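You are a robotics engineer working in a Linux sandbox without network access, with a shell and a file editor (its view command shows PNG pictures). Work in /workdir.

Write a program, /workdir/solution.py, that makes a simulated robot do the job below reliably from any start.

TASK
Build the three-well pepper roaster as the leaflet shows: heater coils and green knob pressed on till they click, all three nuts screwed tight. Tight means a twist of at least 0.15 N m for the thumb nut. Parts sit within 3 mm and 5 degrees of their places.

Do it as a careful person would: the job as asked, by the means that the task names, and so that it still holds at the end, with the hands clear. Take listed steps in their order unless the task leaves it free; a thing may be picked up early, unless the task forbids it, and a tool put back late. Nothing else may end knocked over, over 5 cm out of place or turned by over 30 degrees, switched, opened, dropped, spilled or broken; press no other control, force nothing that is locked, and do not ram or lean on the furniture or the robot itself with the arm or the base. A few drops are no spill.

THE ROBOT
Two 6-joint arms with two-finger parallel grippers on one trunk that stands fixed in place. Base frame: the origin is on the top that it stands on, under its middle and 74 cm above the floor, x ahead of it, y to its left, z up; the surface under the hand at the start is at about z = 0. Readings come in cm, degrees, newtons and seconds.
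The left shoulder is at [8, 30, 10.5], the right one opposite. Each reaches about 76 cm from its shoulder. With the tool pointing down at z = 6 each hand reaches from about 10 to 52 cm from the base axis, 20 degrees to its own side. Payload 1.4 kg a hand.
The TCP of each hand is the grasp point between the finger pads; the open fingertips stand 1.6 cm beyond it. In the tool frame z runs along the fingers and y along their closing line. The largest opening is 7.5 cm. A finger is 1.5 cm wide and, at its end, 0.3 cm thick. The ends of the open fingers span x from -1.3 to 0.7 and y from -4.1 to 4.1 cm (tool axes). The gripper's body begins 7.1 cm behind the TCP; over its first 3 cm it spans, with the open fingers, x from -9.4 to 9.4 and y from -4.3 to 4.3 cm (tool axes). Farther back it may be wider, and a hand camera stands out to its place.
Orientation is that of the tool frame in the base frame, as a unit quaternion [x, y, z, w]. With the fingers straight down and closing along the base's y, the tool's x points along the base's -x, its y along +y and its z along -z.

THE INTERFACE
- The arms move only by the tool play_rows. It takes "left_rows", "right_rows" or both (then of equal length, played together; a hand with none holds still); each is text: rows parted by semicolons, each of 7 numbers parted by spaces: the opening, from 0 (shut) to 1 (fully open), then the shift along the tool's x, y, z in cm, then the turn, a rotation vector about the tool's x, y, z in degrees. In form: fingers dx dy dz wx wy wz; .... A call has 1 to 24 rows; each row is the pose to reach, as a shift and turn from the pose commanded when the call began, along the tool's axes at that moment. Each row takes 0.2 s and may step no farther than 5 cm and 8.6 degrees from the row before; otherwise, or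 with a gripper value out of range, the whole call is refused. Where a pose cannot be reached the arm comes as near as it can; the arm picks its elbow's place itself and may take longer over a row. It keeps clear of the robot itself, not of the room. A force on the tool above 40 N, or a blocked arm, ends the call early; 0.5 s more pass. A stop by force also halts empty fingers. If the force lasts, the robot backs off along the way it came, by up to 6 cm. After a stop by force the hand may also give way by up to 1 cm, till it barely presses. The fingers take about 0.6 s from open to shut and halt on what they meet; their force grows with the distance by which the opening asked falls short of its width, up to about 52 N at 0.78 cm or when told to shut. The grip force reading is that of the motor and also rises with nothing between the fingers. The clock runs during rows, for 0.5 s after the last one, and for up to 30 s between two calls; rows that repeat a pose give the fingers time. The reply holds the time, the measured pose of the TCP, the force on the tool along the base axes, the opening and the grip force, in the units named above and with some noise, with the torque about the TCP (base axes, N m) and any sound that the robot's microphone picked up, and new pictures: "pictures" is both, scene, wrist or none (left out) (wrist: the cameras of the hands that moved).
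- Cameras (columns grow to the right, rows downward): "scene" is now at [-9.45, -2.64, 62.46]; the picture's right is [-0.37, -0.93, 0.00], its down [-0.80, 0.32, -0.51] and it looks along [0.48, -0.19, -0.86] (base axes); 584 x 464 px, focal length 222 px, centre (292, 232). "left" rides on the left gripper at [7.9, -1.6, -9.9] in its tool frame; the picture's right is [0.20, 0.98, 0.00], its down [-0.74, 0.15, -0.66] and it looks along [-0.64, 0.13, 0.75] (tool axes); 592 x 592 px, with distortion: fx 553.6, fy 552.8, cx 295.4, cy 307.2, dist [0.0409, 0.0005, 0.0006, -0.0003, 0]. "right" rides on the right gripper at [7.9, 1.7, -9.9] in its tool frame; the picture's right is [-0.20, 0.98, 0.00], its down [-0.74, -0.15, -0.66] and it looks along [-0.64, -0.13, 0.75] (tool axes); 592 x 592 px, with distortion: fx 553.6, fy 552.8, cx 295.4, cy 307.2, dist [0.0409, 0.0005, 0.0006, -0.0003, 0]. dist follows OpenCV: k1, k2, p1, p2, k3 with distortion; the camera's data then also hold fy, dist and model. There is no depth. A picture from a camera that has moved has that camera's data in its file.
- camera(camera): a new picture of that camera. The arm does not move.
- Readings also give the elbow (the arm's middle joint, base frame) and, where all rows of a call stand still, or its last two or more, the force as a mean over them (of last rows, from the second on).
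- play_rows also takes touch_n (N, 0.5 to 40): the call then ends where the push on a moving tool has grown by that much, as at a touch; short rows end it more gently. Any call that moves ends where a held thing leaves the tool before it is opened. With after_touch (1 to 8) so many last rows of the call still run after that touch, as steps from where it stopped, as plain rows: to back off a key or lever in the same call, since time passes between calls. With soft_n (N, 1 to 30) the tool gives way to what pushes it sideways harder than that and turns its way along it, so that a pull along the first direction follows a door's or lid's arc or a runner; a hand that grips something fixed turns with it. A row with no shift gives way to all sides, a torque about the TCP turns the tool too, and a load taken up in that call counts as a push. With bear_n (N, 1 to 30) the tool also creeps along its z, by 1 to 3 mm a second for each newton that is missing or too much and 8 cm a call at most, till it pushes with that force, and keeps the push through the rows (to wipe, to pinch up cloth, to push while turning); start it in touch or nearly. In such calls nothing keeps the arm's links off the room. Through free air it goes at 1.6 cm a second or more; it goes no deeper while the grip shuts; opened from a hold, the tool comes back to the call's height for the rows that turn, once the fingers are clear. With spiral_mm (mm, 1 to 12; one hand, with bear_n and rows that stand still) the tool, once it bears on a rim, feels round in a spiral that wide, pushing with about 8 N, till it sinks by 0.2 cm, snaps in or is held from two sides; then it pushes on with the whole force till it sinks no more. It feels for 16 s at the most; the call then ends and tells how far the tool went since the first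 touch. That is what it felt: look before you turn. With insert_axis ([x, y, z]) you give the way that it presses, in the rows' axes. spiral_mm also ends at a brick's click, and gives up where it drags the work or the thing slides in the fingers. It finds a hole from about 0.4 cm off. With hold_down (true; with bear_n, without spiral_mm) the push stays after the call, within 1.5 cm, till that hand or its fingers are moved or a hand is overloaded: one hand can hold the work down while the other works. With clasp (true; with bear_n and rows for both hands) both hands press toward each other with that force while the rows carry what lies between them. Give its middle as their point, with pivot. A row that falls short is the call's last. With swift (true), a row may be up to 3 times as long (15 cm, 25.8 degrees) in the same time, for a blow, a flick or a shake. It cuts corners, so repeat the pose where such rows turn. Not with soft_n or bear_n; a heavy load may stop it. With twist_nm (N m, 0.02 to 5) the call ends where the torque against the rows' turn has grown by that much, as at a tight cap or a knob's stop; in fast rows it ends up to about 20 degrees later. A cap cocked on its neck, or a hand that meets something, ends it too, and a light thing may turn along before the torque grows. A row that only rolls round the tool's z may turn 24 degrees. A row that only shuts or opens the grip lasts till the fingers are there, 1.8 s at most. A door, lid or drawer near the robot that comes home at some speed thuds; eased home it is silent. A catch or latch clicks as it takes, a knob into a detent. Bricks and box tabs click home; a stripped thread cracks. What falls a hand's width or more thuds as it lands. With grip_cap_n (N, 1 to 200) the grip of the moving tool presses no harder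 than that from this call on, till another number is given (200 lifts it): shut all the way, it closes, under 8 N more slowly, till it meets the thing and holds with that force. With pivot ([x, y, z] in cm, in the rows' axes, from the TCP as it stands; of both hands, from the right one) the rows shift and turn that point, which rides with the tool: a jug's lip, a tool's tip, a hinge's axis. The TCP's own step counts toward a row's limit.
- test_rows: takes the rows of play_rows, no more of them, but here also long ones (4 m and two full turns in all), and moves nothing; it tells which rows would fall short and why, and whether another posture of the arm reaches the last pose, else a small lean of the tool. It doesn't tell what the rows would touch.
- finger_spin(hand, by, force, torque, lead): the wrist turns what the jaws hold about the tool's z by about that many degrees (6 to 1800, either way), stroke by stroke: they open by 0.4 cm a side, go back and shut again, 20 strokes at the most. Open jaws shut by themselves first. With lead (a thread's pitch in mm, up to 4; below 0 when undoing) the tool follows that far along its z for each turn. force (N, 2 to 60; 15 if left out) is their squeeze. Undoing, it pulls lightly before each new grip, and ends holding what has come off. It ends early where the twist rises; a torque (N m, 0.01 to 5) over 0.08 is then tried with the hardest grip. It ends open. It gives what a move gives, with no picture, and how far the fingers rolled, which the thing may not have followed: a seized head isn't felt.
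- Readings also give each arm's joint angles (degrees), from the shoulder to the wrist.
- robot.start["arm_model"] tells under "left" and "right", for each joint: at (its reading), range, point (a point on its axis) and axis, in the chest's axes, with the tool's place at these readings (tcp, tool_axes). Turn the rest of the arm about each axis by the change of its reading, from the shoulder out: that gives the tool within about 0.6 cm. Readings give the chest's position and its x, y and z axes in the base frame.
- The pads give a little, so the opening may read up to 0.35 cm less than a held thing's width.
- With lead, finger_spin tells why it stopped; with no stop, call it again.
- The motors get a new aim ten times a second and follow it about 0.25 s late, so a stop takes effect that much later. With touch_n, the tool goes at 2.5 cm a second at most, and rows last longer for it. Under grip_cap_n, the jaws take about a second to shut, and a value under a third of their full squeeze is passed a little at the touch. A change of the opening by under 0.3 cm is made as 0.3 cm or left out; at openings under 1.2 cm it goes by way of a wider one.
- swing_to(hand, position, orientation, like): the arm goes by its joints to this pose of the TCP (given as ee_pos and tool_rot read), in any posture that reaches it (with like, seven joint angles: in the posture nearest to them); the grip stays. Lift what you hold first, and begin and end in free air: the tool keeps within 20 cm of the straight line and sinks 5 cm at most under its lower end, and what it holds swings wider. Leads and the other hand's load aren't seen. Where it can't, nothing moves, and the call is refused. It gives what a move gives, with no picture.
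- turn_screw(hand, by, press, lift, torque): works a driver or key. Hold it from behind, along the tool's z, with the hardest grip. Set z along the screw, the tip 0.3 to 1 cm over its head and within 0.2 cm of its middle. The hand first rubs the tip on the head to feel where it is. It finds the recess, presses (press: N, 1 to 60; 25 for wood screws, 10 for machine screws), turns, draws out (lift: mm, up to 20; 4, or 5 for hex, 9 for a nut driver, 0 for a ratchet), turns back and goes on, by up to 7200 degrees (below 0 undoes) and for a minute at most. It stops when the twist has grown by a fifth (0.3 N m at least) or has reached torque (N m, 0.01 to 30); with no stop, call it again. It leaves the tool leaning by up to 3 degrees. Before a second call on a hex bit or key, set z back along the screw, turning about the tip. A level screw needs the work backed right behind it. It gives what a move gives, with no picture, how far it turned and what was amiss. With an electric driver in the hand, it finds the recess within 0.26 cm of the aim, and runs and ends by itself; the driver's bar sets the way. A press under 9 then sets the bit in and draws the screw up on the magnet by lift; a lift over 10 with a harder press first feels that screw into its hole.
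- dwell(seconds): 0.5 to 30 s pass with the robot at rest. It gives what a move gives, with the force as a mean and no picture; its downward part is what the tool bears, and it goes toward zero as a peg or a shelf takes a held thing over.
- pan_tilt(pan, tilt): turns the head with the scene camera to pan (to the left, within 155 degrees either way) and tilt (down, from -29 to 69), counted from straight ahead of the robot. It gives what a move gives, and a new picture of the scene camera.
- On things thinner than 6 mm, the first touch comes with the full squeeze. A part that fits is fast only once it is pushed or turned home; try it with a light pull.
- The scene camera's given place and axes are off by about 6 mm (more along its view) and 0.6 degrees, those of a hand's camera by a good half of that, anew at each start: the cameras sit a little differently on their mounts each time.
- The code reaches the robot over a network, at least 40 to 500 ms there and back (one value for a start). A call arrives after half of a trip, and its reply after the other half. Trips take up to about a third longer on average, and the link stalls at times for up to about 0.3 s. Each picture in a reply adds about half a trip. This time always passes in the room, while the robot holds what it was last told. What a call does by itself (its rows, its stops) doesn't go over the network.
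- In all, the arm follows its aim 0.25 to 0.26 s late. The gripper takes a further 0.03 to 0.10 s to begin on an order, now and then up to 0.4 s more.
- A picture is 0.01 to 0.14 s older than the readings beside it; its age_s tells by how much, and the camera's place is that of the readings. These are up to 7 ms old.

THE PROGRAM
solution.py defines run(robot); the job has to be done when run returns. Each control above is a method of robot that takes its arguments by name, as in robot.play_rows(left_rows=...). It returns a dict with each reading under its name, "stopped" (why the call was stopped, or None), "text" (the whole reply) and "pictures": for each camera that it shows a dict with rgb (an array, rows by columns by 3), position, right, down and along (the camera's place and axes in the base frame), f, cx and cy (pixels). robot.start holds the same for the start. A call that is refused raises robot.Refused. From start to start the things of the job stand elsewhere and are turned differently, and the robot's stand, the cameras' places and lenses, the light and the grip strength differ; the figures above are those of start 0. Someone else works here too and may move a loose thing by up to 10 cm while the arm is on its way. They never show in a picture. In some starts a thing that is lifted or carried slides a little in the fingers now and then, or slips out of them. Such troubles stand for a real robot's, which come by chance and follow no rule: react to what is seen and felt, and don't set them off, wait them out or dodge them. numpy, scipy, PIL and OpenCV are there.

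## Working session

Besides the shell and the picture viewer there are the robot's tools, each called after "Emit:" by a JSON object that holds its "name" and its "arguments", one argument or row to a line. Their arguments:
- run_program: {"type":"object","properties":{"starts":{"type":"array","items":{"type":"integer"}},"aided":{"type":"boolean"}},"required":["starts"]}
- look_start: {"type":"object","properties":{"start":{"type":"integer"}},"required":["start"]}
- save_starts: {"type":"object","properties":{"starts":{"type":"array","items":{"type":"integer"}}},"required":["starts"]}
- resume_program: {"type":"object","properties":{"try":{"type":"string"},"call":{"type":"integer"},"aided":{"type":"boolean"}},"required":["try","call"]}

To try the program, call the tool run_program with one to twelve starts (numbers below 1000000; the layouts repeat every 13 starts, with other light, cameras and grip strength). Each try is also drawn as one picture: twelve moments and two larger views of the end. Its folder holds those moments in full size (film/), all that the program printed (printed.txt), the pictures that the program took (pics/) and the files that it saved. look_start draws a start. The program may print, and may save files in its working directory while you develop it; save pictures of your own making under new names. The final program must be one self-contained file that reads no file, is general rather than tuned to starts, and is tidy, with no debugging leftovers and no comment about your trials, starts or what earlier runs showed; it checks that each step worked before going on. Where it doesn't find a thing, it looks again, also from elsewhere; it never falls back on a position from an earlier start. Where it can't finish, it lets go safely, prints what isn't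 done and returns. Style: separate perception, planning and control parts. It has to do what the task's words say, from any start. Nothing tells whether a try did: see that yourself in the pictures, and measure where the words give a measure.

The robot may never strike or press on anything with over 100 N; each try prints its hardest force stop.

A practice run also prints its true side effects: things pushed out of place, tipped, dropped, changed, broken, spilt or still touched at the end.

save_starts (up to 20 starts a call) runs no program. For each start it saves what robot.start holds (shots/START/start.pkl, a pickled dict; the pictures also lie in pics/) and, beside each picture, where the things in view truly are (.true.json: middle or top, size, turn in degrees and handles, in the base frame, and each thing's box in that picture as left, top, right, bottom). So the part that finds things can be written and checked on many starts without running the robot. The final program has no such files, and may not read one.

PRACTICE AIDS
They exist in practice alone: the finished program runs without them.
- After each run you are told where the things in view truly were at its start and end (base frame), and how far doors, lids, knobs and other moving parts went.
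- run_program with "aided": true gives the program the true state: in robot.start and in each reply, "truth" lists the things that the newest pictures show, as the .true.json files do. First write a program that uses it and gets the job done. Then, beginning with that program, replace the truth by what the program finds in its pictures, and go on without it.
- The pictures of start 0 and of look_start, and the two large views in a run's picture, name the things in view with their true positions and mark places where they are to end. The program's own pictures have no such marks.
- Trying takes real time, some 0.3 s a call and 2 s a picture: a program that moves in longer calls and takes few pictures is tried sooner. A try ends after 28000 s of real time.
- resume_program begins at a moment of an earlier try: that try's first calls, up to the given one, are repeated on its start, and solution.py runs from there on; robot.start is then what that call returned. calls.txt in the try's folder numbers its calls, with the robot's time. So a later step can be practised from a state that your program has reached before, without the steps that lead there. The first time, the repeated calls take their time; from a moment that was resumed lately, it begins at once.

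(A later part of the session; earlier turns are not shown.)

```bash
cd /workdir/dev; cat p6_plan.py
```

```text
# ======================================================================================
# Planning: free space, routes and viewpoints. Joint angles here are the true ones.
# ======================================================================================
FAR_ENOUGH, TRAVEL_GAP, SLANT, LEAST_ROOM, HARDEST_PRESS = 4.0, 2.5, 8.0, 2.5, 42.0


class Trouble(Exception):
    """A step cannot go on as planned."""


def _skin(block, spacing):
    """Points on the sides and ends of a block."""
    rings = [ring for low, high in zip(block, block[1:]) for ring in
             np.linspace(low, high, 2 + int(np.linalg.norm(high - low, axis=1).max() / spacing))[:-1]] + [block[-1]]
    lines = [(ring[k], ring[k - 1]) for ring in rings for k in range(4)]
    lines += [((ring[0] + ring[3]) / 2, (ring[1] + ring[2]) / 2) for ring in (block[0], block[-1])]
    return np.vstack([np.linspace(start, end, 1 + int(np.linalg.norm(end - start) / spacing), endpoint=False)
                      for start, end in lines])


def _beads(capsules):
    """Capsules as strings of spheres, in rows of x, y, z and radius."""
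    return np.vstack([np.linspace(np.r_[start, radius], np.r_[end, radius], 2 + int(np.linalg.norm(end - start) / radius))
                      for start, end, radius in capsules])


def _as_beads(points, radius):
    return np.c_[points, np.broadcast_to(radius, len(points))]


_FINGER_SKIN = np.vstack([_skin(corners(FINGER[:4]), 0.6), _skin(corners(FINGER[3:]), 1.1)])
FINGER_BEADS = _as_beads(_FINGER_SKIN, 0.035 * (TIP - _FINGER_SKIN[:, 2]))
CASE_BEADS = {side: _as_beads(np.vstack([_skin(block, 1.3) for block in hand_blocks(side, 0)[2:]]), 0.4)
              for side in SHOULDER}


def hand_beads(side, gap):
    one = FINGER_BEADS + (0, gap / 2, 0, 0)
    return np.vstack([CASE_BEADS[side], one, one * (1, -1, 1, 1)])


def body_beads(body):
    beads = []
    for solid in body.solids:
        angles = np.linspace(0, 2 * np.pi, 6 + int(5 * solid.radius), endpoint=False)
        for height in np.linspace(solid.foot, solid.top, 2 + int((solid.top - solid.foot) / 3)):
            beads.append(np.c_[solid.x + solid.radius * np.cos(angles), solid.y + solid.radius * np.sin(angles),
                               np.full(len(angles), height)])
    return _as_beads(carry(body.frame, np.vstack(beads)), 0.0)


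def body_gap(beads, body):
    """The least distance between spheres and a body, up to FAR_ENOUGH."""
    local = (beads[:, :3] - body.place) @ body.frame[:3, :3]
    reach = FAR_ENOUGH + beads[:, 3]
    near = (local[:, 2] < body.height + reach) & (np.hypot(local[:, 0], local[:, 1]) < body.radius + reach)
    if not near.any():
        return FAR_ENOUGH
    (x, y, z), radii, least = local[near].T, beads[near, 3], FAR_ENOUGH
    for solid in body.solids:
        aside = np.hypot(x - solid.x, y - solid.y) - solid.radius
        for hole_x, hole_y, radius in solid.holes:
            aside = np.maximum(aside, radius - np.hypot(x - hole_x, y - hole_y))
        above = np.maximum(solid.foot - z, z - solid.top)
        distance = np.where((aside > 0) & (above > 0), np.hypot(aside, above), np.maximum(aside, above))
        least = min(least, (distance - radii).min())
    return least


class Space:
    """The room that one arm has, with what it holds, among the things as they are now believed to be.

    With `alone`, the other arm is taken to have made way. Below `floor` there may be things that are not known.
    """

    def __init__(self, world, side, load=None, ignore=(), alone=False, floor=0.0):
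        self.side, self.floor, hand = side, floor, world.hands[side]
        self.footing, self.errors, self.here = hand.footing, hand.errors(hand.joints), hand.true_joints
        self.bodies = world.bodies(without=[load, *ignore]) + FEET
        self.load = np.zeros((0, 4)) if load is None else body_beads(Body(SHAPES[load.kind], load.relative))
        other = world.hands[OTHER[side]]
        gripper = [(carry(other.frame, (x, 0, -7)), carry(other.frame, (0, 0, -1)), 4.5) for x in (-7, 7)]
        self.robot = _beads([POLE] + ([] if alone else arm_capsules(other.side, other.true_joints) + gripper))
        self.back, self.left, self.right = world.bounds

    def tool_at(self, joints):
        return self.footing @ tool_pose(self.side, joints)

    def room(self, joints):
        return -90.0 if joints is None else joint_room(joints - self.errors)

    def solve(self, tool, room=LEAST_ROOM):
        joints = joints_for(self.side, inverse(self.footing) @ tool)
        return joints if self.room(joints) >= room else None

    def can_press(self, joints, point):
        """Whether the soft arm can be commanded far enough beyond a posture to press its hardest at a point."""
        aim = joints + bearing_down(self.side, joints, HARDEST_PRESS, point)
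        return self.room(aim) >= 0 and guard_gap(self.side, aim - self.errors) >= 0.6

    def gap(self, joints, opening, table=True):
        """The least distance of arm, hand and load from anything else. Without `table`, fingers may go near that."""
        tool, capsules = self.tool_at(joints), arm_capsules(self.side, joints)
        held = np.vstack([hand_beads(self.side, opening), self.load])
        held[:, :3] = carry(tool, held[:, :3])
        upper, lower = _beads(capsules[:2]), _beads(capsules[2:])
        beads = np.vstack([lower, held])
        x, y, z, radii = beads.T
        leaflet = np.minimum(0.88 * (self.back + 0.52 * np.minimum(z, 28) - x), 99)
        walls = np.minimum(np.maximum(leaflet, np.minimum(z - 28, 72 - x)), np.minimum(self.left - y, y - self.right))
        over_table = (z - radii)[:None if table else len(lower) + len(CASE_BEADS[self.side])]
        least = min(FAR_ENOUGH, (walls - radii).min(), over_table.min() - self.floor,
                    2 * guard_gap(self.side, joints - self.errors) - 1.0)
        coarse = np.vstack([upper, lower, held[::12] + (0, 0, 0, 1.0)])
        least = min(least, (cdist(coarse[:, :3], self.robot[:, :3]) - coarse[:, 3:] - self.robot[:, 3]).min() - 1.0)
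        low, high = (beads[:, :3] - radii[:, None]).min(0), (beads[:, :3] + radii[:, None]).max(0)
        for body in self.bodies:
            reach = max(body.radius, body.height) + FAR_ENOUGH
            if (body.place > low - reach).all() and (body.place < high + reach).all():
                least = min(least, body_gap(beads, body))
        return least

    def raised(self, joints, height):
        """A posture with the TCP above its present place, leaning and drawn in no more than the arm needs."""
        tool = self.tool_at(joints)
        if tool[2, 3] >= height:
            return joints
        out = unit((tool[:3, 3] - SHOULDER[self.side]) * (1, 1, 0))
        changes = [(pull, pitch) for pull in (0, 2, 5, 9, 14, -3, -7, -12) for pitch in range(0, 66, 3)]
        for pull, pitch in sorted(changes, key=lambda change: 4 * abs(change[0]) + change[1]):
            found = self.solve(pose(np.r_[tool[:2, 3], height] - pull * out, turn(pitch * np.cross(out, UP)) @ tool[:3, :3]))
            if found is not None:
                return found
        return joints

    def ascent(self, joints, height, slant=0.0):
        """Postures on the way up to a height. With `slant`, the hand first backs off so far along its fingers."""
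        steps, tool = [joints], self.tool_at(joints)
        if slant and tool[2, 3] < height:
            backing = (self.solve(tool @ pose(-share * slant * UP), 0.0) for share in (0.25, 0.5, 0.75, 1.0))
            steps += takewhile(lambda found: found is not None, backing)
        start = self.tool_at(steps[-1])[2, 3]
        for level in np.linspace(start, height, 2 + int(max(height - start, 0) / 3.5))[1:]:
            steps.append(self.raised(steps[-1], level))
        return steps

    def escape(self, height, opening):
        """The way up to a height: upright, unless backing off along the fingers keeps clearer of things."""
        paths = [self.dense(self.ascent(self.here, height, slant)) for slant in (0.0, SLANT)]
        crowding = [sum(np.exp(-2 * self.gap(joints, opening)) for joints in path) for path in paths]
        return paths[int(crowding[1] < 0.7 * crowding[0] - 0.3)]

    def stride(self, start, end):
        """The length of a move, with turns counted as the way that they take the hand's corners."""
        motion = inverse(self.tool_at(start)) @ self.tool_at(end)
        return max(np.linalg.norm(motion[:3, 3]), 0.55 * np.linalg.norm(turn_vector(motion[:3, :3])),
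                   0.45 * np.abs(end - start).max())

    def dense(self, stops):
        return np.vstack([np.linspace(start, end, 1 + int(self.stride(start, end) / 1.5), endpoint=False)
                          for start, end in zip(stops, stops[1:])] + [stops[-1]])

    def _slack(self, path, opening, end_gaps, wanted):
        """The gaps along a path, or None where it comes closer to something than its ends require."""
        places = np.array([self.tool_at(joints)[:3, 3] for joints in path])
        needed = np.minimum.reduce([0.7 * max(gap, 0) + min(gap, 0) - 0.15 + 0.2 * np.linalg.norm(places - end, axis=1)
                                    for gap, end in zip(end_gaps, places[[0, -1]])])
        gaps = np.zeros(len(path))
        for index in np.argsort(np.arange(len(path)) % 4, kind="stable"):
            gaps[index] = self.gap(path[index], opening)
            if gaps[index] < min(needed[index], wanted):
                return None
        return gaps

    def route(self, goal, opening, start=None):
        """A clear path to these joint angles, and the gaps along it: straight, or else over the top."""
        start = self.here if start is None else start
        end_gaps = [self.gap(joints, opening) for joints in (start, goal)]
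        heights = [self.tool_at(joints)[2, 3] for joints in (start, goal)]
        tops = [0.0] + [top for top in (8, 12, 16, 20, 24, 28, 33, 39) if top > min(heights)]
        paths = {}
        slants = list(product(*[(0.0, SLANT) if gap < 1.5 else (0.0,) for gap in end_gaps]))
        for wanted, folded, top, slant in product((TRAVEL_GAP, 1.6, 1.0, 0.6), (False, True), tops, slants):
            if (folded, top, slant) not in paths:
                up, down = self.ascent(start, top, slant[0]), self.ascent(goal, top, slant[1])[::-1]
                between = [np.r_[end[0], PARKED[1:5], end[5]] for end in (up[-1], down[0])] if folded else []
                paths[folded, top, slant] = self.dense(up + between + down)
            gaps = self._slack(paths[folded, top, slant], opening, end_gaps, wanted)
            if gaps is not None:
                return paths[folded, top, slant], gaps
        raise Trouble(f"the {self.side} arm has no clear way")

    def viewpoints(self, target, distance, elevations):
        """Postures from which the hand's camera sees a point, the handiest first."""
        found, mount = [], inverse(CAMERA_MOUNT[self.side])
        for elevation in elevations:
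            for azimuth in range(0, 360, 30):
                camera = about_z(azimuth) @ about_y(-90 - elevation)
                for roll in range(0, 360, 30):
                    frame = pose(target - distance * camera[:, 2], camera @ about_z(roll) @ about_x(-9))
                    joints = self.solve(frame @ mount, 6.0)
                    if joints is not None and abs(joints[4] - 90) < 60:
                        found.append(joints)
        for joints in sorted(found, key=lambda joints: np.linalg.norm((joints - self.here) * (1, 1, 1, 0.6, 0.6, 0.4))):
            if self.gap(joints, WIDEST) >= TRAVEL_GAP + 0.5:
                yield joints


# ======================================================================================
# Planning: where the parts go, and how to hold them
# ======================================================================================
class Grip:
    """How a kind of part is handled.

    tip: height of the fingertips on the part; width: what lies between them; aside: a wall pinch's way from the axis;
    opening, release: the gap before taking it and after; gates: heights over its seat at which it enters a guide;
    rest: the height to which it sinks without being pressed or turned; coax: the push that may help it into a guide.
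    """

    def __init__(self, tip, width, opening, release, gates, rest=0.0, aside=0.0, coax=0.0):
        self.tip, self.width, self.opening, self.release = tip, width, opening, release
        self.gates, self.rest, self.aside, self.coax = gates, rest, aside, coax


GRIPS = {"coil": Grip(5.3, 7.0, WIDEST, WIDEST, (0.65,), rest=0.12, coax=5.0),
         "well": Grip(8.6, 6.0, WIDEST, 7.2, (7.4,)),
         "shell": Grip(8.8, 0.35, 2.6, 1.4, (13.2, 8.2, 1.45), aside=8.86),
         "plate": Grip(0.9, 1.6, 3.6, 3.0, (2.0,)),
         "nut": Grip(0.35, 2.25, 4.0, 3.6, (1.6,), rest=0.7, coax=3.0),
         "lid": Grip(1.75, 1.75, 3.8, 3.2, (0.7,)),
         "knob": Grip(0.45, 2.6, 4.4, 3.2, (0.95,), rest=0.3, coax=6.0)}
SEATS = {"coil": [ring + FLOOR * UP for ring in RINGS], "well": [ring + FLOOR * UP for ring in RINGS],
         "shell": [LEDGE * UP], "plate": [13.6 * UP], "nut": [rod + 14.0 * UP for rod in RODS],
         "lid": [ring + 13.7 * UP for ring in RINGS], "knob": [SHAFT + 2.3 * UP]}
PRESSED = ("coil", "knob")
HOVER, NUT_GRIP_LIFT, THREAD_PITCH = 1.0, 0.25, 0.1
PITCHES = (0, 7, 14, 21, 28, 35, 42, 50, -10, -20, -28, -36)


def grasp_pose(kind, pitch, flank):
    """The tool's pose in the frame of a part that it takes with heading zero."""
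    grip, rotation = GRIPS[kind], hand_rotation(0.0, pitch)
    depth = Body(SHAPES[kind], np.eye(4)).height - grip.tip
    pad = rotation @ (-0.15, 0.0, TIP - 0.45 * depth)
    lowest = (corners(FINGER[:2]).reshape(-1, 3) @ rotation[2]).min()
    return pose((-pad[0], flank * grip.aside, grip.tip - lowest), rotation)


def clearing_lift(kind):
    """How far the open hand rises to be clear of a part."""
    return Body(SHAPES[kind], np.eye(4)).height - GRIPS[kind].tip + HOVER


class Stance:
    """A way to stand at a part or a seat: the part's yaw in the frame of that place, and how good it is."""

    def __init__(self, yaw, merit):
        self.yaw, self.merit = yaw, merit


def comfort(gap):
    return np.sqrt(gap) if gap > 0.1 else 3.2 * gap


def best_stance(space, frame, grasp, lifts, opening, yaws=range(0, 360, 6), least_gap=0.1):
    """Of the yaws of a grasp about a frame's axis, the one with the most room at the lifts (highest first), or None."""
    reachable = []
    for yaw in yaws:
        tool, postures = frame @ pose(rotation=about_z(yaw)) @ grasp, []
        for lift in lifts:
            postures.append(space.solve(shifted(tool, lift * UP)))
            if postures[-1] is None:
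                break
        else:
            room = min(space.room(joints) for joints in postures)
            twisted = max(abs(joints[4] - 90) + 0.25 * abs(joints[5]) for joints in postures)
            reachable.append((0.08 * min(room, 12.0) - 0.006 * twisted, yaw, postures))
    best = None
    for ease, yaw, postures in sorted(reachable, key=lambda found: -found[0]):
        gaps = []
        for joints in postures:
            gaps.append(min(space.gap(joints, opening, table=False), 1.5))
            merit = ease + comfort(min(gaps)) + 0.5 * comfort(gaps[0])
            if gaps[-1] < least_gap or (best is not None and merit <= best.merit):
                break
        else:
            best = Stance(yaw, merit)
    return best


def pick_stance(space, part, grasp, yaws=range(0, 360, 6)):
    lift = clearing_lift(part.kind)
    return best_stance(space, part.frame, grasp, (lift, 0.0, lift / 2), GRIPS[part.kind].opening, yaws)


def seat_stance(space, kind, seat, grasp, turned=0.0):
    """`turned` is the yaw of the grasp on a part that has to sit the right way round."""
    grip = GRIPS[kind]
    top = max(grip.gates[0] + HOVER + 0.5, clearing_lift(kind))
    yaws = turned + np.arange(0, 360, PERIOD.get(kind, 2 if kind == "knob" else 6))
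    if kind in PRESSED:
        postures = [space.solve(seat @ pose(rotation=about_z(yaw)) @ grasp) for yaw in yaws]
        yaws = [yaw for yaw, joints in zip(yaws, postures)
                if joints is not None and space.can_press(joints, seat[:3, 3])]
    bottom = NUT_GRIP_LIFT if kind == "nut" else 0.0
    return best_stance(space, seat, grasp, [top, *np.arange(bottom, top - 1, 2.0)], grip.release, yaws,
                       -0.4 if kind == "knob" else 0.1)


class Plan:
    """Which arm takes a part, the tool's pose on the part, and how good the stances for taking and setting down are."""

    def __init__(self, side, pitch, hold, taking, merit):
        self.side, self.pitch, self.hold, self.taking, self.merit = side, pitch, hold, taking, merit


def plan_transfer(world, part, seat):
    """The best plan for bringing a part to a seat, or None. Grasps that have failed on it are shunned.

    A nut that is hard to get at may be taken with the hand leaning sideways: it squares itself between the pads.
    """
    grip, own, best = GRIPS[part.kind], Body(SHAPES[part.kind], np.eye(4)), None
    spaces = [Space(world, side, None, [part], alone=True) for side in SHOULDER]
    leans = list(product(PITCHES, [0])) + (list(product((-20, -28), (-16, 16))) if part.kind == "nut" else [])
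    for (pitch, roll), space, flank in product(leans, spaces, (-1, 1) if grip.aside else (0,)):
        cost = 0.022 * abs(pitch) + 0.02 * abs(roll) + 0.25 * part.failed_grasps.count((space.side, pitch))
        grasp, case = grasp_pose(part.kind, pitch, flank), CASE_BEADS[space.side].copy()
        case[:, :3] = carry(grasp, case[:, :3])
        if body_gap(case, own) < 0.5 or (best is not None and (2.8 - cost < best.merit or (roll and best.taking > 2))):
            continue
        leaning = pose((0.7 + 0.032 * abs(roll)) * UP, about_x(roll)) @ pose(-0.7 * UP) @ grasp
        for yaws in [[yaw] for yaw in range(0, 360, 6)] if part.kind in PERIOD else [range(0, 360, 6)]:
            pick = pick_stance(space, part, leaning, yaws)
            stance = pick and seat_stance(space, part.kind, seat, grasp, pick.yaw)
            if stance:
                merit = 0.7 * min(pick.merit, stance.merit) + 0.3 * stance.merit - cost
                if best is None or merit > best.merit:
                    best = Plan(space.side, pitch, pose(rotation=about_z(pick.yaw)) @ leaning, pick.merit, merit)
    return best


def plan_turning(spaces, seat):
    """The arm and grasp that turn a nut on this seat farthest in a stroke, with the stroke's first and last yaw."""
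    found = []
    for space, pitch in product(spaces, PITCHES[1:6]):
        grasp = grasp_pose("nut", pitch, 0)

        def fits(yaw):
            tool = seat @ pose(rotation=about_z(yaw)) @ grasp
            postures = [space.solve(shifted(tool, lift * UP), 5.0) for lift in (NUT_GRIP_LIFT, 1.0, 2.5)]
            return (all(joints is not None for joints in postures) and abs(postures[0][4] - 90) < 40
                    and space.gap(postures[0], GRIPS["nut"].opening, table=False) > 0.15)
        stance = seat_stance(space, "nut", seat, grasp)
        if stance:
            first, last = (stance.yaw + step * len(list(takewhile(fits, stance.yaw + step * np.arange(1, 30))))
                           for step in (3.0, -3.0))
            found.append((first - last - 1.5 * pitch, space.side, grasp, first, last))
    if not found:
        raise Trouble("no arm can turn the nut")
    return max(found, key=lambda choice: choice[0])[1:]


def free_spots(world, part):
    """A few places on the table where a part can be stood, those in best reach of both arms first."""
    places = table_grid(4.0).reshape(-1, 3)
    places = places[world.free_for(part, places, 3.0) & world.within_bounds(places, part.body.radius + 3)]
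    return [pose(place) for place in sorted(places, key=lambda place: flat_distance(place, (28, 0)))[:25:2]]


def next_transfer(world, kind):
    """Pairs the loose parts of a kind with the free seats. Gives the next pair, with its plan if there is one.

    A hard seat comes early, while there is room round it, and a part that is hard to take comes late, likewise.
    """
    parts = [part for part in world.parts if part.kind == kind and part.known]
    free = [seat for seat in SEATS[kind] if not any(part.seated and part.seat is seat for part in parts)]
    loose = [part for part in parts if not part.seated]
    loose = [part for part in loose if part.carrier is world.base][:1] or loose
    if not loose:
        raise Trouble(f"a {kind} is not to be found")
    plans = [[plan_transfer(world, part, world.base.frame @ pose(seat))
              if part.carrier is None or part.seat is seat else None for seat in free] for part in loose]
    merits = np.array([[-9.0 if plan is None else plan.merit for plan in row] for row in plans])
    rows = np.arange(len(loose))
    pairing = min(permutations(range(len(free)), len(loose)), key=lambda order: np.exp(-2 * merits[rows, order]).sum())
    chosen = [(part, free[column], row[column]) for part, row, column in zip(loose, plans, pairing)]
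    return min(chosen, key=lambda pair: np.inf if pair[2] is None else pair[2].merit + 5 * max(2.4 - pair[2].taking, 0))
```

```bash
cd /workdir/dev; cat p7_control.py p8_job.py
```

```text
# ======================================================================================
# Control: moving the soft arms exactly, and pushing with a known force
# ======================================================================================
MOST_ROWS, ROW_SHIFT, ROW_TURN = 24, 4.9, 8.5
SHAKE, CALMING = FRICTION * (1, 1, -1, 1, 1, 1), np.linspace(1.5, 0.6, 8)
SLUGGISH = np.array([0.0, 0.0, 0.0, 0.4, 0.4, 0.4])
REST_NOISE, AIM_DOUBT, ASTRAY = 0.1, 0.5, 7.0
FULL_GRIP = 200
ASIDE = {"left": -30.0, "right": -55.0}


class Arm:
    """Drives one arm in joint space.

    `aim` is the posture that is believed to be commanded: the one to which the arm goes when shaken free of friction.
    """

    def __init__(self, rig, side):
        self.rig, self.side, self.hand = rig, side, rig.world.hands[side]
        self.aim, self.doubt, self.opening, self.load = None, AIM_DOUBT, WIDEST, None
        self.force, self.twist, self.sounds, self.halt = np.zeros(3), 0.0, [], None

    def read(self, reply):
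        rotation = Rotation.from_quat(reply[self.side + "_tool_rot"]).as_matrix()
        joints = joints_for(self.side, pose(reply[self.side + "_ee_pos"], rotation))
        if joints is None:
            joints = np.delete(reply[self.side + "_joint angles"], 2)
        if self.aim is None:
            self.aim, self.doubt = joints, AIM_DOUBT
        else:
            self.doubt = min(np.hypot(self.doubt, 0.004 * np.abs(joints - self.hand.joints).max() + 0.02), AIM_DOUBT)
        self.hand.read(joints, joints - self.aim, reply[self.side + "_finger_gap"])
        self.force, self.twist = np.array(reply[self.side + "_contact_force"]), reply[self.side + "_moment"][2]

    def space(self, floor=0.0):
        return Space(self.rig.world, self.side, self.load, floor=floor)

    def aim_for(self, joints, force=0.0, point=ORIGIN):
        """The command that brings the true joints here while the tool bears down at a point with a force."""
        aim = joints - self.hand.errors(joints) + bearing_down(self.side, joints, force, point)
        if self.load is not None:
            carried = self.hand.footing @ tool_pose(self.side, joints) @ self.load.relative
            aim -= bearing_down(self.side, joints, WEIGHT[self.load.kind], carried[:3, 3])
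        return aim

    def _next_rows(self, aims):
        """Takes one call's postures off a list, with more between those far apart. Gives their rows, and the last."""
        start, before, rows = inverse(tool_pose(self.side, self.aim)), self.aim, [np.zeros(6)]
        while aims and len(rows) <= MOST_ROWS and np.linalg.norm(rows[-1][3:]) < 120:
            row = motion_twist(start @ tool_pose(self.side, aims[0]), ORIGIN)
            if (np.linalg.norm((row - rows[-1]).reshape(2, 3), axis=1) > (ROW_SHIFT, ROW_TURN)).any():
                aims.insert(0, (before + aims[0]) / 2)
            else:
                before = aims.pop(0)
                rows.append(row)
        return ";".join(" ".join(f"{value:.4f}" for value in (self.opening / WIDEST, *row)) for row in rows[1:]), before

    def play(self, aims, opening=None, may_stop=False, **options):
        """Plays these commanded postures, one a row. Gives the last reply."""
        lead_in = np.linspace(self.aim, aims[0], 2 + int(np.abs(aims[0] - self.aim).max() / 2.5))[1:-1]
        aims = list(np.clip(np.vstack([lead_in, aims]), JOINT_LOW + 0.3, JOINT_HIGH - 0.3))
        self.opening = self.opening if opening is None else opening
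        while True:
            rows, last = self._next_rows(aims)
            reply = self.rig.robot.play_rows(**{self.side + "_rows": rows}, **options)
            self.halt, short = reply["stopped"], "out of reach" in reply["text"]
            self.aim = None if self.halt or short else last
            self.sounds += [reply["heard"]] if reply.get("heard") else []
            self.rig.read(reply)
            if short and not self.halt and np.abs(self.hand.joints - last).max() > ASTRAY:
                self.halt = "held back by its own limits"
            if self.halt and not may_stop:
                raise Trouble(f"the {self.side} arm was {self.halt}")
            if self.halt or not aims:
                return reply

    def grip(self, opening, force=FULL_GRIP):
        self.play([self.aim] * 2, opening, grip_cap_n=force)

    def view(self):
        """A picture from the hand's camera, with the arm at rest."""
        return self.rig.view(self.side, self.play([self.aim], pictures="wrist"))

    def travel(self, goal, opening=None, floor=0.0):
        """Goes to a posture by a clear way."""
        space = self.space(floor)
        self.follow(space, *space.route(goal, max(opening or 0.0, self.hand.gap)), opening)

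    def follow(self, space, path, gaps, opening=None):
        """Goes along a path, the slower the closer it comes to things."""
        lengths = np.array([space.stride(start, end) for start, end in zip(path, path[1:])]) + 1e-3
        speeds = np.clip(0.5 + 0.85 * ndimage.minimum_filter1d(gaps, 3), 0.6, 3.8)
        way = np.r_[0, np.cumsum(lengths)]
        speeds = np.minimum(speeds, np.sqrt(1.0 + 1.6 * np.minimum(way, way[-1] - way)))
        times = np.r_[0, np.cumsum(2 * lengths / (speeds[1:] + speeds[:-1]))]
        moments = np.linspace(0, times[-1], 2 + int(times[-1]))[1:]
        self._lead(np.array([np.interp(moments, times, column) for column in np.transpose(path)]).T, opening, 0.0)
        if np.abs(self.hand.true_joints - path[-1]).max() > ASTRAY:
            self.aim = self.hand.joints
            raise Trouble(f"the {self.side} arm did not get to its goal")

    def withdraw(self, height):
        """Goes up till the TCP is this high, leaning only where the arm is too short for that."""
        space = self.space()
        path = space.escape(height, self.hand.gap)
        if len(path) > 2:
            self.follow(space, path, 0.25 * np.arange(len(path)))

    def park(self, swing=None):
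        goal = np.r_[ASIDE[self.side] if swing is None else swing, PARKED[1:]]
        if np.abs(self.hand.true_joints - goal).max() > 8:
            self.travel(goal)

    def go_above(self, tool, lifts, opening=None):
        """Travels to the first of these heights above a pose that the arm can reach."""
        space = self.space()
        postures = [space.solve(shifted(tool, lift * UP), 0.5) for lift in lifts]
        postures = [joints for joints in postures if joints is not None]
        if not postures:
            raise Trouble(f"the {self.side} arm is too short")
        self.travel(postures[0], opening)

    def _postures(self, tools):
        path = [joints_for(self.side, inverse(self.hand.footing) @ tool) for tool in tools]
        if any(joints is None or joint_room(joints - self.hand.errors(joints)) < -1 for joints in path):
            raise Trouble(f"the {self.side} arm is too short")
        return path

    def _line(self, tool, speed):
        """True joint angles along the straight way to a pose, `speed` cm apart."""
        start = self.hand.frame
        twist = motion_twist(tool @ inverse(start), start[:3, 3])
        count = 1 + int(max(np.linalg.norm(twist[:3]), 0.2 * np.linalg.norm(twist[3:])) / speed)
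        return self._postures([twist_motion(share * twist, start[:3, 3]) @ start
                               for share in np.linspace(0, 1, count + 1)[1:]])

    def _lead(self, path, opening, haste, force=0.0, point=ORIGIN, **options):
        """Plays a path with each joint led by its friction, and the sluggish wrist by its speed."""
        steps, ways = np.diff([self.hand.true_joints, *path], axis=0), [np.zeros(6)]
        for step in steps:
            ways.append(np.clip(ways[-1] + step / 0.5, -1, 1))
        leads = 0.85 * FRICTION * ways[1:] + haste * SLUGGISH * np.vstack([steps[1:], np.zeros(6)])
        self.play([self.aim_for(joints, force, point) + lead for joints, lead in zip(path, leads)], opening, **options)

    def sweep(self, tools, opening, force, point, **options):
        """Goes through these poses, one a row, and bears down at a point."""
        self._lead(self._postures(tools), opening, 1.0, force, point, **options)

    def rise(self, height):
        self._lead(self._line(shifted(self.hand.frame, height * UP), 0.6), None, 0.0)

    def _shake(self, aim):
        """The joints' shares of a shake. Close to the robot's own body, it goes along that and not toward it."""
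        def room(shake):
            return min(guard_gap(self.side, aim + size * shake) for size in (-CALMING[0], CALMING[0]))
        if room(SHAKE) > 0.6:
            return SHAKE
        return max((SHAKE * (1, 1, 1, *signs) * (first, 1, 1, 1, 1, 1) for first, *signs in product((1, -1), repeat=4)), key=room)

    def ease(self, tool, speed, calming=CALMING):
        """Goes straight to a pose under a fine shake that frees the joints of friction, and then dies away."""
        line = self._line(tool, speed)
        aims = [self.aim_for(joints) for joints in line]
        sizes = np.r_[np.full((len(aims) + 1) // 2, 1.1), calming]
        shake = np.repeat(sizes * (-1) ** np.arange(len(sizes))[::-1], 2)
        middles = np.vstack([aims, np.tile(aims[-1], (len(shake) - len(aims), 1))])
        self.play(np.vstack([middles + shake[:, None] * self._shake(aims[-1]), aims[-1]]))
        return line[-1]

    def miss(self, tool):
        """How far the fingertips, or the foot of the load, are from where this pose has them."""
        spot = TIP * UP if self.load is None else self.load.relative[:3, 3]
        return np.linalg.norm((carry(self.hand.frame, spot) - carry(tool, spot)) * (1, 1, 0.5))

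    def settle(self, tool, within, tries=4):
        """Brings the tool to a nearby pose in free air. How it misses tells what is truly commanded."""
        for _ in range(tries):
            goal = self.ease(tool, 0.6)
            gain = self.doubt ** 2 / (self.doubt ** 2 + REST_NOISE ** 2)
            self.aim = self.aim + max(gain, 0.4) * np.clip(self.hand.true_joints - goal, -2.5, 2.5)
            self.doubt *= np.sqrt(1 - gain)
            if self.miss(tool) < within:
                return
        if self.miss(tool) > 1.0:
            raise Trouble(f"the {self.side} hand is held up")

    def push(self, tool, point, forces, shake=0.0):
        """Bears down at a point with these forces, one a row. Tells whether a limit ended that."""
        joints = self._postures([tool])[0]
        aims = np.array([self.aim_for(joints, force, point) for force in forces])
        aims[:-1] += shake * np.outer((-1) ** (np.arange(len(aims) - 1) // 2), self._shake(aims[0]))
        self.play(aims, may_stop=True)
        return self.halt is not None


class Rig:
    """The robot with its two arms, and the world that its readings and pictures keep up to date."""

    def __init__(self, robot):
        self.robot, self.world = robot, World()
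        self.arms = {side: Arm(self, side) for side in SHOULDER}
        self.read(robot.start)

    def read(self, reply):
        for arm in self.arms.values():
            arm.read(reply)

    def view(self, name, reply=None):
        """The picture of a camera in a reply, or a new one, with the robot masked out."""
        reply = self.robot.camera(camera=name) if reply is None else reply
        view = self.world.view(name, reply["pictures"][name])
        if name in self.world.uncalibrated and self.arms[name].load is None and self.world.observe_fingers(view):
            self.world.uncalibrated.remove(name)
        self.world.mask_robot(view)
        return view

    def use(self, side):
        """Gives an arm, with the other one out of its way."""
        self.arms[OTHER[side]].park()
        return self.arms[side]


# ======================================================================================
# The job: looking for the parts
# ======================================================================================
SAFE_HEIGHT, MOST_LOOKS = 24.0, 12


class Scout:
    """Moves the cameras about till the parts are known."""

    def __init__(self, rig):
        self.rig, self.world = rig, rig.world

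    def take_in(self, view):
        """Checks all the known parts that a view shows, and searches it for the others."""
        self.world.find_all(view, self.world.built())
        self.world.check_loose(view)
        for kind in COUNTS:
            self.world.search(view, kind)
        if len(self.world.built()) == 1:
            self.world.orient_base(view)
        self.world.take_bounds()
        self.world.note_searched(view)

    def look_at(self, side, target, distance, elevations=(50, 65, 85)):
        """The view of a point from a hand's camera, or None if the arm cannot get there."""
        arm, floor = self.rig.use(side), max([0.0] + [part.body.height for part in self.world.missing()])
        space = arm.space(floor)
        choices = chain(space.viewpoints(target, distance, elevations), space.viewpoints(target, 0.75 * distance, (45, 60, 75)))
        for joints in islice(choices, 3):
            try:
                arm.travel(joints, WIDEST, floor)
            except Trouble:
                continue
            return arm.view()
        return None

    def overlook(self, swing=None):
        """The scene camera's view with the arms drawn in."""
        for arm in self.rig.arms.values():
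            arm.park(swing)
        return self.rig.view("scene")

    def search(self):
        """Looks for whatever is missing: from above, with the arms one way and the other, then from close by."""
        for swing in (None, 20.0):
            if self.world.missing():
                self.take_in(self.overlook(swing))
        for count in range(MOST_LOOKS):
            spot = self.world.likeliest_spot(self.world.missing()[0]) if self.world.missing() else None
            if spot is None:
                break
            for side in sorted(SHOULDER, key=lambda side: abs(flat_distance(SHOULDER[side], spot) - 28)):
                view = self.look_at(side, spot, 40.0, (60, 75, 88) if count % 2 else (75, 88))
                if view is not None:
                    self.take_in(view)
                    break

    def measure_base(self):
        """Both hands see the base from close by, which also tells how each arm is off its readings."""
        for side in SHOULDER:
            view = self.look_at(side, self.world.base.place + 6 * UP, 34.0)
            if view is not None:
                self.take_in(view)

    def survey(self):
        for arm in self.rig.arms.values():
            self.rig.view(arm.side, self.rig.robot.start)
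            arm.withdraw(30.0)
        for _ in range(2):
            self.search()
            if self.world.base.known:
                return self.measure_base()
            self.world.unsearched[:] = 1.0
        raise Trouble("the base is not to be found")

    def follow_base(self):
        """Finds the base again after it has been moved, by the largest thing on it."""
        view, base = self.overlook(), self.world.base
< truncated lines 301-327 >
...:
    return abs(arm.hand.gap + 0.1 - GRIPS[kind].width) < min(0.45, 0.5 * GRIPS[kind].width)


class Fitter:
    def __init__(self, rig):
        self.rig, self.world, self.base = rig, rig.world, rig.world.base

    def look(self, arm, part):
        """Finds a part with the hand's camera. At the base, all that is built tells where the hand is."""
        view = arm.view()
        if part.carrier is None:
            return self.world.find(view, part).good and not self.world.check_loose(view, without=[part])
        fits = self.world.find_all(view, [other for other in self.world.built() if other is not part])
        if fits and max(fit.share for fit in fits.values()) < 0.2:
            raise BaseMoved("the base is not where it was")
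        return self.world.find(view, part, least_share=0.35).good

    def height(self, part, goal):
        """How far a part is above a pose on the base."""
        return part.place[2] - (self.base.frame @ goal)[2, 3]

    def tool_for(self, part, goal, lift=0.0):
        """Where the tool has to be for the held part to be this far above a pose on the base."""
        return shifted(self.base.frame @ goal, lift * UP) @ inverse(part.relative)

    @staticmethod
    def check_hold(arm, kind):
        if not holds(arm, kind):
            raise Trouble(f"the fingers do not hold the {kind}")

    def keep_sight(self, arm, part):
        if not self.look(arm, part):
            self.world.lose(part)
            raise Trouble(f"the {part.kind} is not where it was")

    def pick(self, arm, part, plan):
        grip, lift, hold = GRIPS[part.kind], clearing_lift(part.kind), plan.hold
        within = np.clip(0.3 * (grip.opening - grip.width), 0.1, 0.2)
        arm.go_above(part.frame @ hold, (lift + 3, lift + 1.5, lift), grip.opening)
        for count in range(4):
            self.keep_sight(arm, part)
            if count and arm.miss(shifted(part.frame @ hold, (lift - 0.4) * UP)) < 1.3 * within:
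                break
            arm.settle(shifted(part.frame @ hold, (lift - 0.4) * UP), within)
        arm.ease(part.frame @ hold, 0.4)
        self.keep_sight(arm, part)
        if arm.miss(part.frame @ hold) > 0.4:
            raise Trouble(f"the fingers do not get round the {part.kind}")
        relative = inverse(arm.hand.frame) @ part.frame
        arm.grip(0.0)
        self.check_hold(arm, part.kind)
        squared = pose(rotation=aligning(relative[:3, 2], unit(relative[:3, 2] * (1, 0, 1)))) @ relative
        squared[1, 3] = np.sign(relative[1, 3]) * grip.aside
        part.ride(arm.hand, squared)
        arm.load = part
        arm.rise(2.5)
        self.check_hold(arm, part.kind)
        self.world.find(arm.view(), part, least_share=0.35)

    def bring(self, arm):
        """Carries the held part over its seat. Gives the pose on the base that it is to take."""
        part, top = arm.load, GRIPS[arm.load.kind].gates[0] + HOVER
        stance = seat_stance(Space(self.world, arm.side, None, [part]), part.kind, self.base.frame @ pose(part.seat),
                             inverse(part.relative))
        if stance is None:
            raise Trouble(f"the {arm.side} arm cannot set the {part.kind} down")
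        goal = pose(part.seat, about_z(stance.yaw))
        arm.go_above(self.tool_for(part, goal), top + np.array([5.0 if part.kind == "knob" else 2.5, 1.5, 0.5, 0.0]))
        self.check_hold(arm, part.kind)
        part.loosen(part.play)
        self.look(arm, part)
        arm.settle(self.tool_for(part, goal, top), 0.15, tries=2)
        self.look(arm, part)
        return goal

    def align(self, arm, goal, lift):
        """Holds the part exactly over a pose, as checked in a picture."""
        for _ in range(3):
            arm.settle(self.tool_for(arm.load, goal, lift), 0.06)
            self.look(arm, arm.load)
            if arm.miss(self.tool_for(arm.load, goal, lift)) < 0.09:
                break

    def sink(self, arm, goal, gate, bottom):
        """Lowers the part through a gate in short stages. Tells whether it followed."""
        part, first = arm.load, max(gate - 0.8, bottom)
        for level in np.linspace(first, bottom, 1 + int(np.ceil((first - bottom) / 2.5))):
            tool = self.tool_for(part, goal, level)
            arm.ease(tool, 0.15 if level == first else 0.45, CALMING[3::2])
            if self.height(part, goal) > level + 0.35 and GRIPS[part.kind].coax:
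                arm.push(tool, part.place, np.r_[np.full(16, GRIPS[part.kind].coax), np.zeros(5)], 1.1)
            if self.height(part, goal) > level + 0.35:
                return False
        return True

    def lower(self, arm, goal):
        """Threads the held part through its gates. Where it hangs, it is lifted and tried again a little aside."""
        grip = GRIPS[arm.load.kind]
        for gate, bottom in zip(grip.gates, [gate + 0.5 for gate in grip.gates[1:]] + [grip.rest - 0.1]):
            for nudge in NUDGES:
                self.align(arm, shifted(goal, nudge), gate + 0.35)
                if self.sink(arm, shifted(goal, nudge), gate, bottom):
                    break
                arm.rise(max(gate + 0.6 - self.height(arm.load, goal), 0.3))
                arm.load.loosen(arm.load.play)
                self.base.loosen(0.3 * self.base.play)
                self.look(arm, arm.load)
            else:
                raise Trouble(f"the {arm.load.kind} does not go in")

    def press(self, arm, goal):
        """Pushes the held part home, harder and harder till it clicks. Without a click, a light pull tells."""
        part, before = arm.load, 0.0
        tool = shifted(arm.hand.frame, -max(self.height(part, goal), 0.0) * UP)
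        for force in PRESSES:
            if "snap" in str(arm.sounds):
                break
            stopped = arm.push(tool, part.place, np.r_[np.linspace(before, force, 4)[1:], force], 0.5)
            before = 0.0 if stopped else force
        arm.push(tool, part.place, np.linspace(before, 0, 5))
        if "snap" not in str(arm.sounds):
            pressed = self.height(part, goal)
            arm.push(tool, part.place, np.full(12, -LIGHT_PULL), 1.0)
            if self.height(part, goal) > pressed + 0.2 or pressed > 0.3:
                raise Trouble(f"the {part.kind} did not click")
            arm.push(tool, part.place, np.zeros(3))

    @staticmethod
    def let_go(arm, kind):
        arm.load = None
        arm.grip(GRIPS[kind].release)
        arm.rise(clearing_lift(kind))

    def sits_right(self, arm, part):
        """Looks whether a part that has been let go rests on its seat."""
        part.loosen(spread_of((0, 0, 0.1), 0))
        seen = self.look(arm, part)
        off = part.relative[:3, 3] - part.seat
        return seen and off[2] < GRIPS[part.kind].rest + 0.25 and np.hypot(*off[:2]) < 0.3 and lean(part.relative) < 4

    def fit(self, arm):
        """Puts the held part in its place and checks that it sits there."""
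        part, pressed = arm.load, arm.load.kind in PRESSED
        goal = self.bring(arm)
        arm.sounds = []
        self.lower(arm, goal)
        if pressed:
            self.press(arm, goal)
        part.sit_on(self.base, goal if pressed else shifted(goal, 0.93 * GRIPS[part.kind].rest * UP))
        part.seated = part.fast = pressed
        self.let_go(arm, part.kind)
        self.base.loosen(0.2 * self.base.play)
        if not (self.sits_right(arm, part) or pressed):
            arm.withdraw(arm.hand.frame[2, 3] + 4)
            if not self.sits_right(arm, part):
                raise Trouble(f"the {part.kind} does not sit right")
        part.seated, part.fast = True, part.kind != "nut"

    def put_down(self, arm):
        """Stands the held part on a free spot of the table."""
        part, space = arm.load, Space(self.world, arm.side, None, [arm.load])
        for spot in free_spots(self.world, part):
            stance = best_stance(space, spot, inverse(part.relative), (5, 0, 2.5), GRIPS[part.kind].release, least_gap=1.0)
            if stance:
                frame = spot @ pose(rotation=about_z(stance.yaw))
                arm.go_above(frame @ inverse(part.relative), (5, 3))
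                self.world.find(arm.view(), part, least_share=0.35)
                arm.settle(shifted(frame, 1.5 * UP) @ inverse(part.relative), 0.2)
                arm.ease(shifted(frame, -0.35 * UP) @ inverse(part.relative), 0.2)
                part.stand_at(part.frame, 0.5)
                return self.let_go(arm, part.kind)
        raise Trouble(f"there is no room to put the {part.kind} down")

    def screw(self, nut):
        """Turns a nut that sits on its rod, stroke by stroke, till it is tight."""
        opening, goal = GRIPS["nut"].opening, pose(nut.seat)
        side, grasp, first, last = plan_turning([Space(self.world, side, None, [nut], alone=True) for side in SHOULDER],
                                                self.base.frame @ goal)
        arm, yaw, free_twists = self.rig.use(side), (first + last) / 2, []

        def tool(angle):
            return self.base.frame @ goal @ pose(max(self.height(nut, goal), NUT_GRIP_LIFT) * UP, about_z(angle)) @ grasp

        def stroke(start, end, gap, **options):
            count = 1 + int(abs(end - start) / 7.5)
            shares = np.r_[0.0, 0.4, np.arange(1, count), count - 0.4, count] / count
            arm.sweep([tool(start + share * (end - start)) for share in shares], gap, 0.0 if gap else 1.5, nut.place, **options)
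            return end

        arm.go_above(tool(yaw), (3.5, 2.5, 1.8), opening)
        self.look(arm, nut)
        arm.settle(tool(yaw), 0.12, tries=3)
        for count in range(int(3600 / (first - last))):
            stroke(yaw, first, opening)
            if count % 3 == 0:
                self.look(arm, nut)
            arm.grip(0.0)
            self.check_hold(arm, "nut")
            yaw = stroke(first, first - 20, 0.0)
            free_twists.append(arm.twist)
            twists = [arm.twist - np.median(free_twists)]
            while max(twists[-3:]) > STIFFENING and max(twists) < TIGHT and yaw - 7 > last:
                yaw = stroke(yaw, yaw - 7, 0.0)
                twists.append(arm.twist - np.median(free_twists))
            log('    stroke',count,'%.0f'%(first-last),'free %.2f'%np.median(free_twists),np.array(twists),'h %.2f'%self.height(nut,goal))
            if max(twists) >= TIGHT and self.height(nut, goal) < 0.2:
                nut.sit_on(self.base, goal)
                nut.fast = True
                return self.let_go(arm, "nut")
            yaw = stroke(yaw, last, 0.0, grip_cap_n=RUNNING_GRIP)
            nut.local = shifted(nut.local, -np.clip(self.height(nut, goal), 0.0, (first - last) / 360 * THREAD_PITCH) * UP)
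            nut.loosen(spread_of((0, 0, 0.03), 0))
            arm.grip(opening)
        raise Trouble("the nut did not get tight")


# ======================================================================================
# The job: the leaflet's steps
# ======================================================================================
STEPS = ("coil", "well", "shell", "plate", "nut", "lid", "knob")
MOST_SETBACKS = 8


class Job:
    def __init__(self, robot):
        self.rig = Rig(robot)
        self.world, self.arms = self.rig.world, self.rig.arms
        self.scout, self.fitter = Scout(self.rig), Fitter(self.rig)
        self.tries_in_hand = 0

    def undone(self, kind):
        return [part for part in self.world.parts if part.kind == kind and not part.fast]

    def fetch(self, kind):
        """Picks up the next part of a kind. One that no arm can bring to its seat is first stood nearer by."""
        self.scout.refresh(kind)
        part, seat, direct = next_transfer(self.world, kind)
        plan = direct or next(filter(None, (plan_transfer(self.world, part, spot)
                                            for spot in free_spots(self.world, part)[:4])), None)
        if plan is None:
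            raise Trouble(f"no arm can take the {kind}")
        part.seat, self.tries_in_hand = seat, 0 if direct else 2
        part.failed_grasps.append((plan.side, plan.pitch))
        self.fitter.pick(self.rig.use(plan.side), part, plan)

    def advance(self, kind):
        """Does the next thing toward having all parts of a kind in place."""
        busy = [arm for arm in self.arms.values() if arm.load is not None]
        on_rods = [part for part in self.undone(kind) if part.seated]
        if busy and self.tries_in_hand < 2:
            self.tries_in_hand += 1
            self.fitter.fit(busy[0])
        elif busy:
            self.fitter.put_down(busy[0])
        elif on_rods:
            self.fitter.screw(on_rods[0])
        else:
            self.fetch(kind)

    def recover(self, kind, trouble):
        """Takes stock of what the hands hold, and draws them clear of the work."""
        for arm in self.arms.values():
            if arm.load is not None and not holds(arm, kind):
                self.world.lose(arm.load)
                arm.load = None
            if arm.load is None and arm.opening < GRIPS[kind].release:
                arm.grip(GRIPS[kind].opening)
            arm.withdraw(SAFE_HEIGHT + (0.0 if arm.load is None else GRIPS[kind].tip - 4))
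        if isinstance(trouble, BaseMoved):
            self.scout.follow_base()

    def step(self, kind):
        """One of the leaflet's steps, taken up again after each setback."""
        setbacks, trouble = 0, None
        for _ in range(3 * (COUNTS[kind] + MOST_SETBACKS)):
            try:
                if trouble is not None:
                    self.recover(kind, trouble)
                if not self.undone(kind):
                    return
                trouble = None
                self.advance(kind)
            except (Trouble, self.rig.robot.Refused) as error:
                setbacks, trouble = setbacks + 1, error
                print(f"Setback: {error}.")
                if setbacks > MOST_SETBACKS:
                    break
        raise Trouble(f"the step with the {kind} cannot be finished")

    def build(self):
        self.scout.survey()
        for kind in STEPS:
            self.step(kind)

    def wind_up(self):
        """Puts down what is still held, and takes the hands clear."""
        for arm in self.arms.values():
            try:
                if arm.load is not None:
                    self.fitter.put_down(arm)
                arm.withdraw(SAFE_HEIGHT)
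                arm.park()
            except (Trouble, self.rig.robot.Refused) as error:
                print(f"The {arm.side} hand could not be taken clear: {error}.")

    def report(self):
        left = [f"{len(self.undone(kind))} {kind}(s)" for kind in STEPS if self.undone(kind)]
        print("Not fitted: " + ", ".join(left) + "." if left else "The roaster is built.")


def run(robot):
    job = Job(robot)
    try:
        job.build()
    except (Trouble, robot.Refused) as error:
        print(f"Stopped: {error}.")
    job.wind_up()
    job.report()
```

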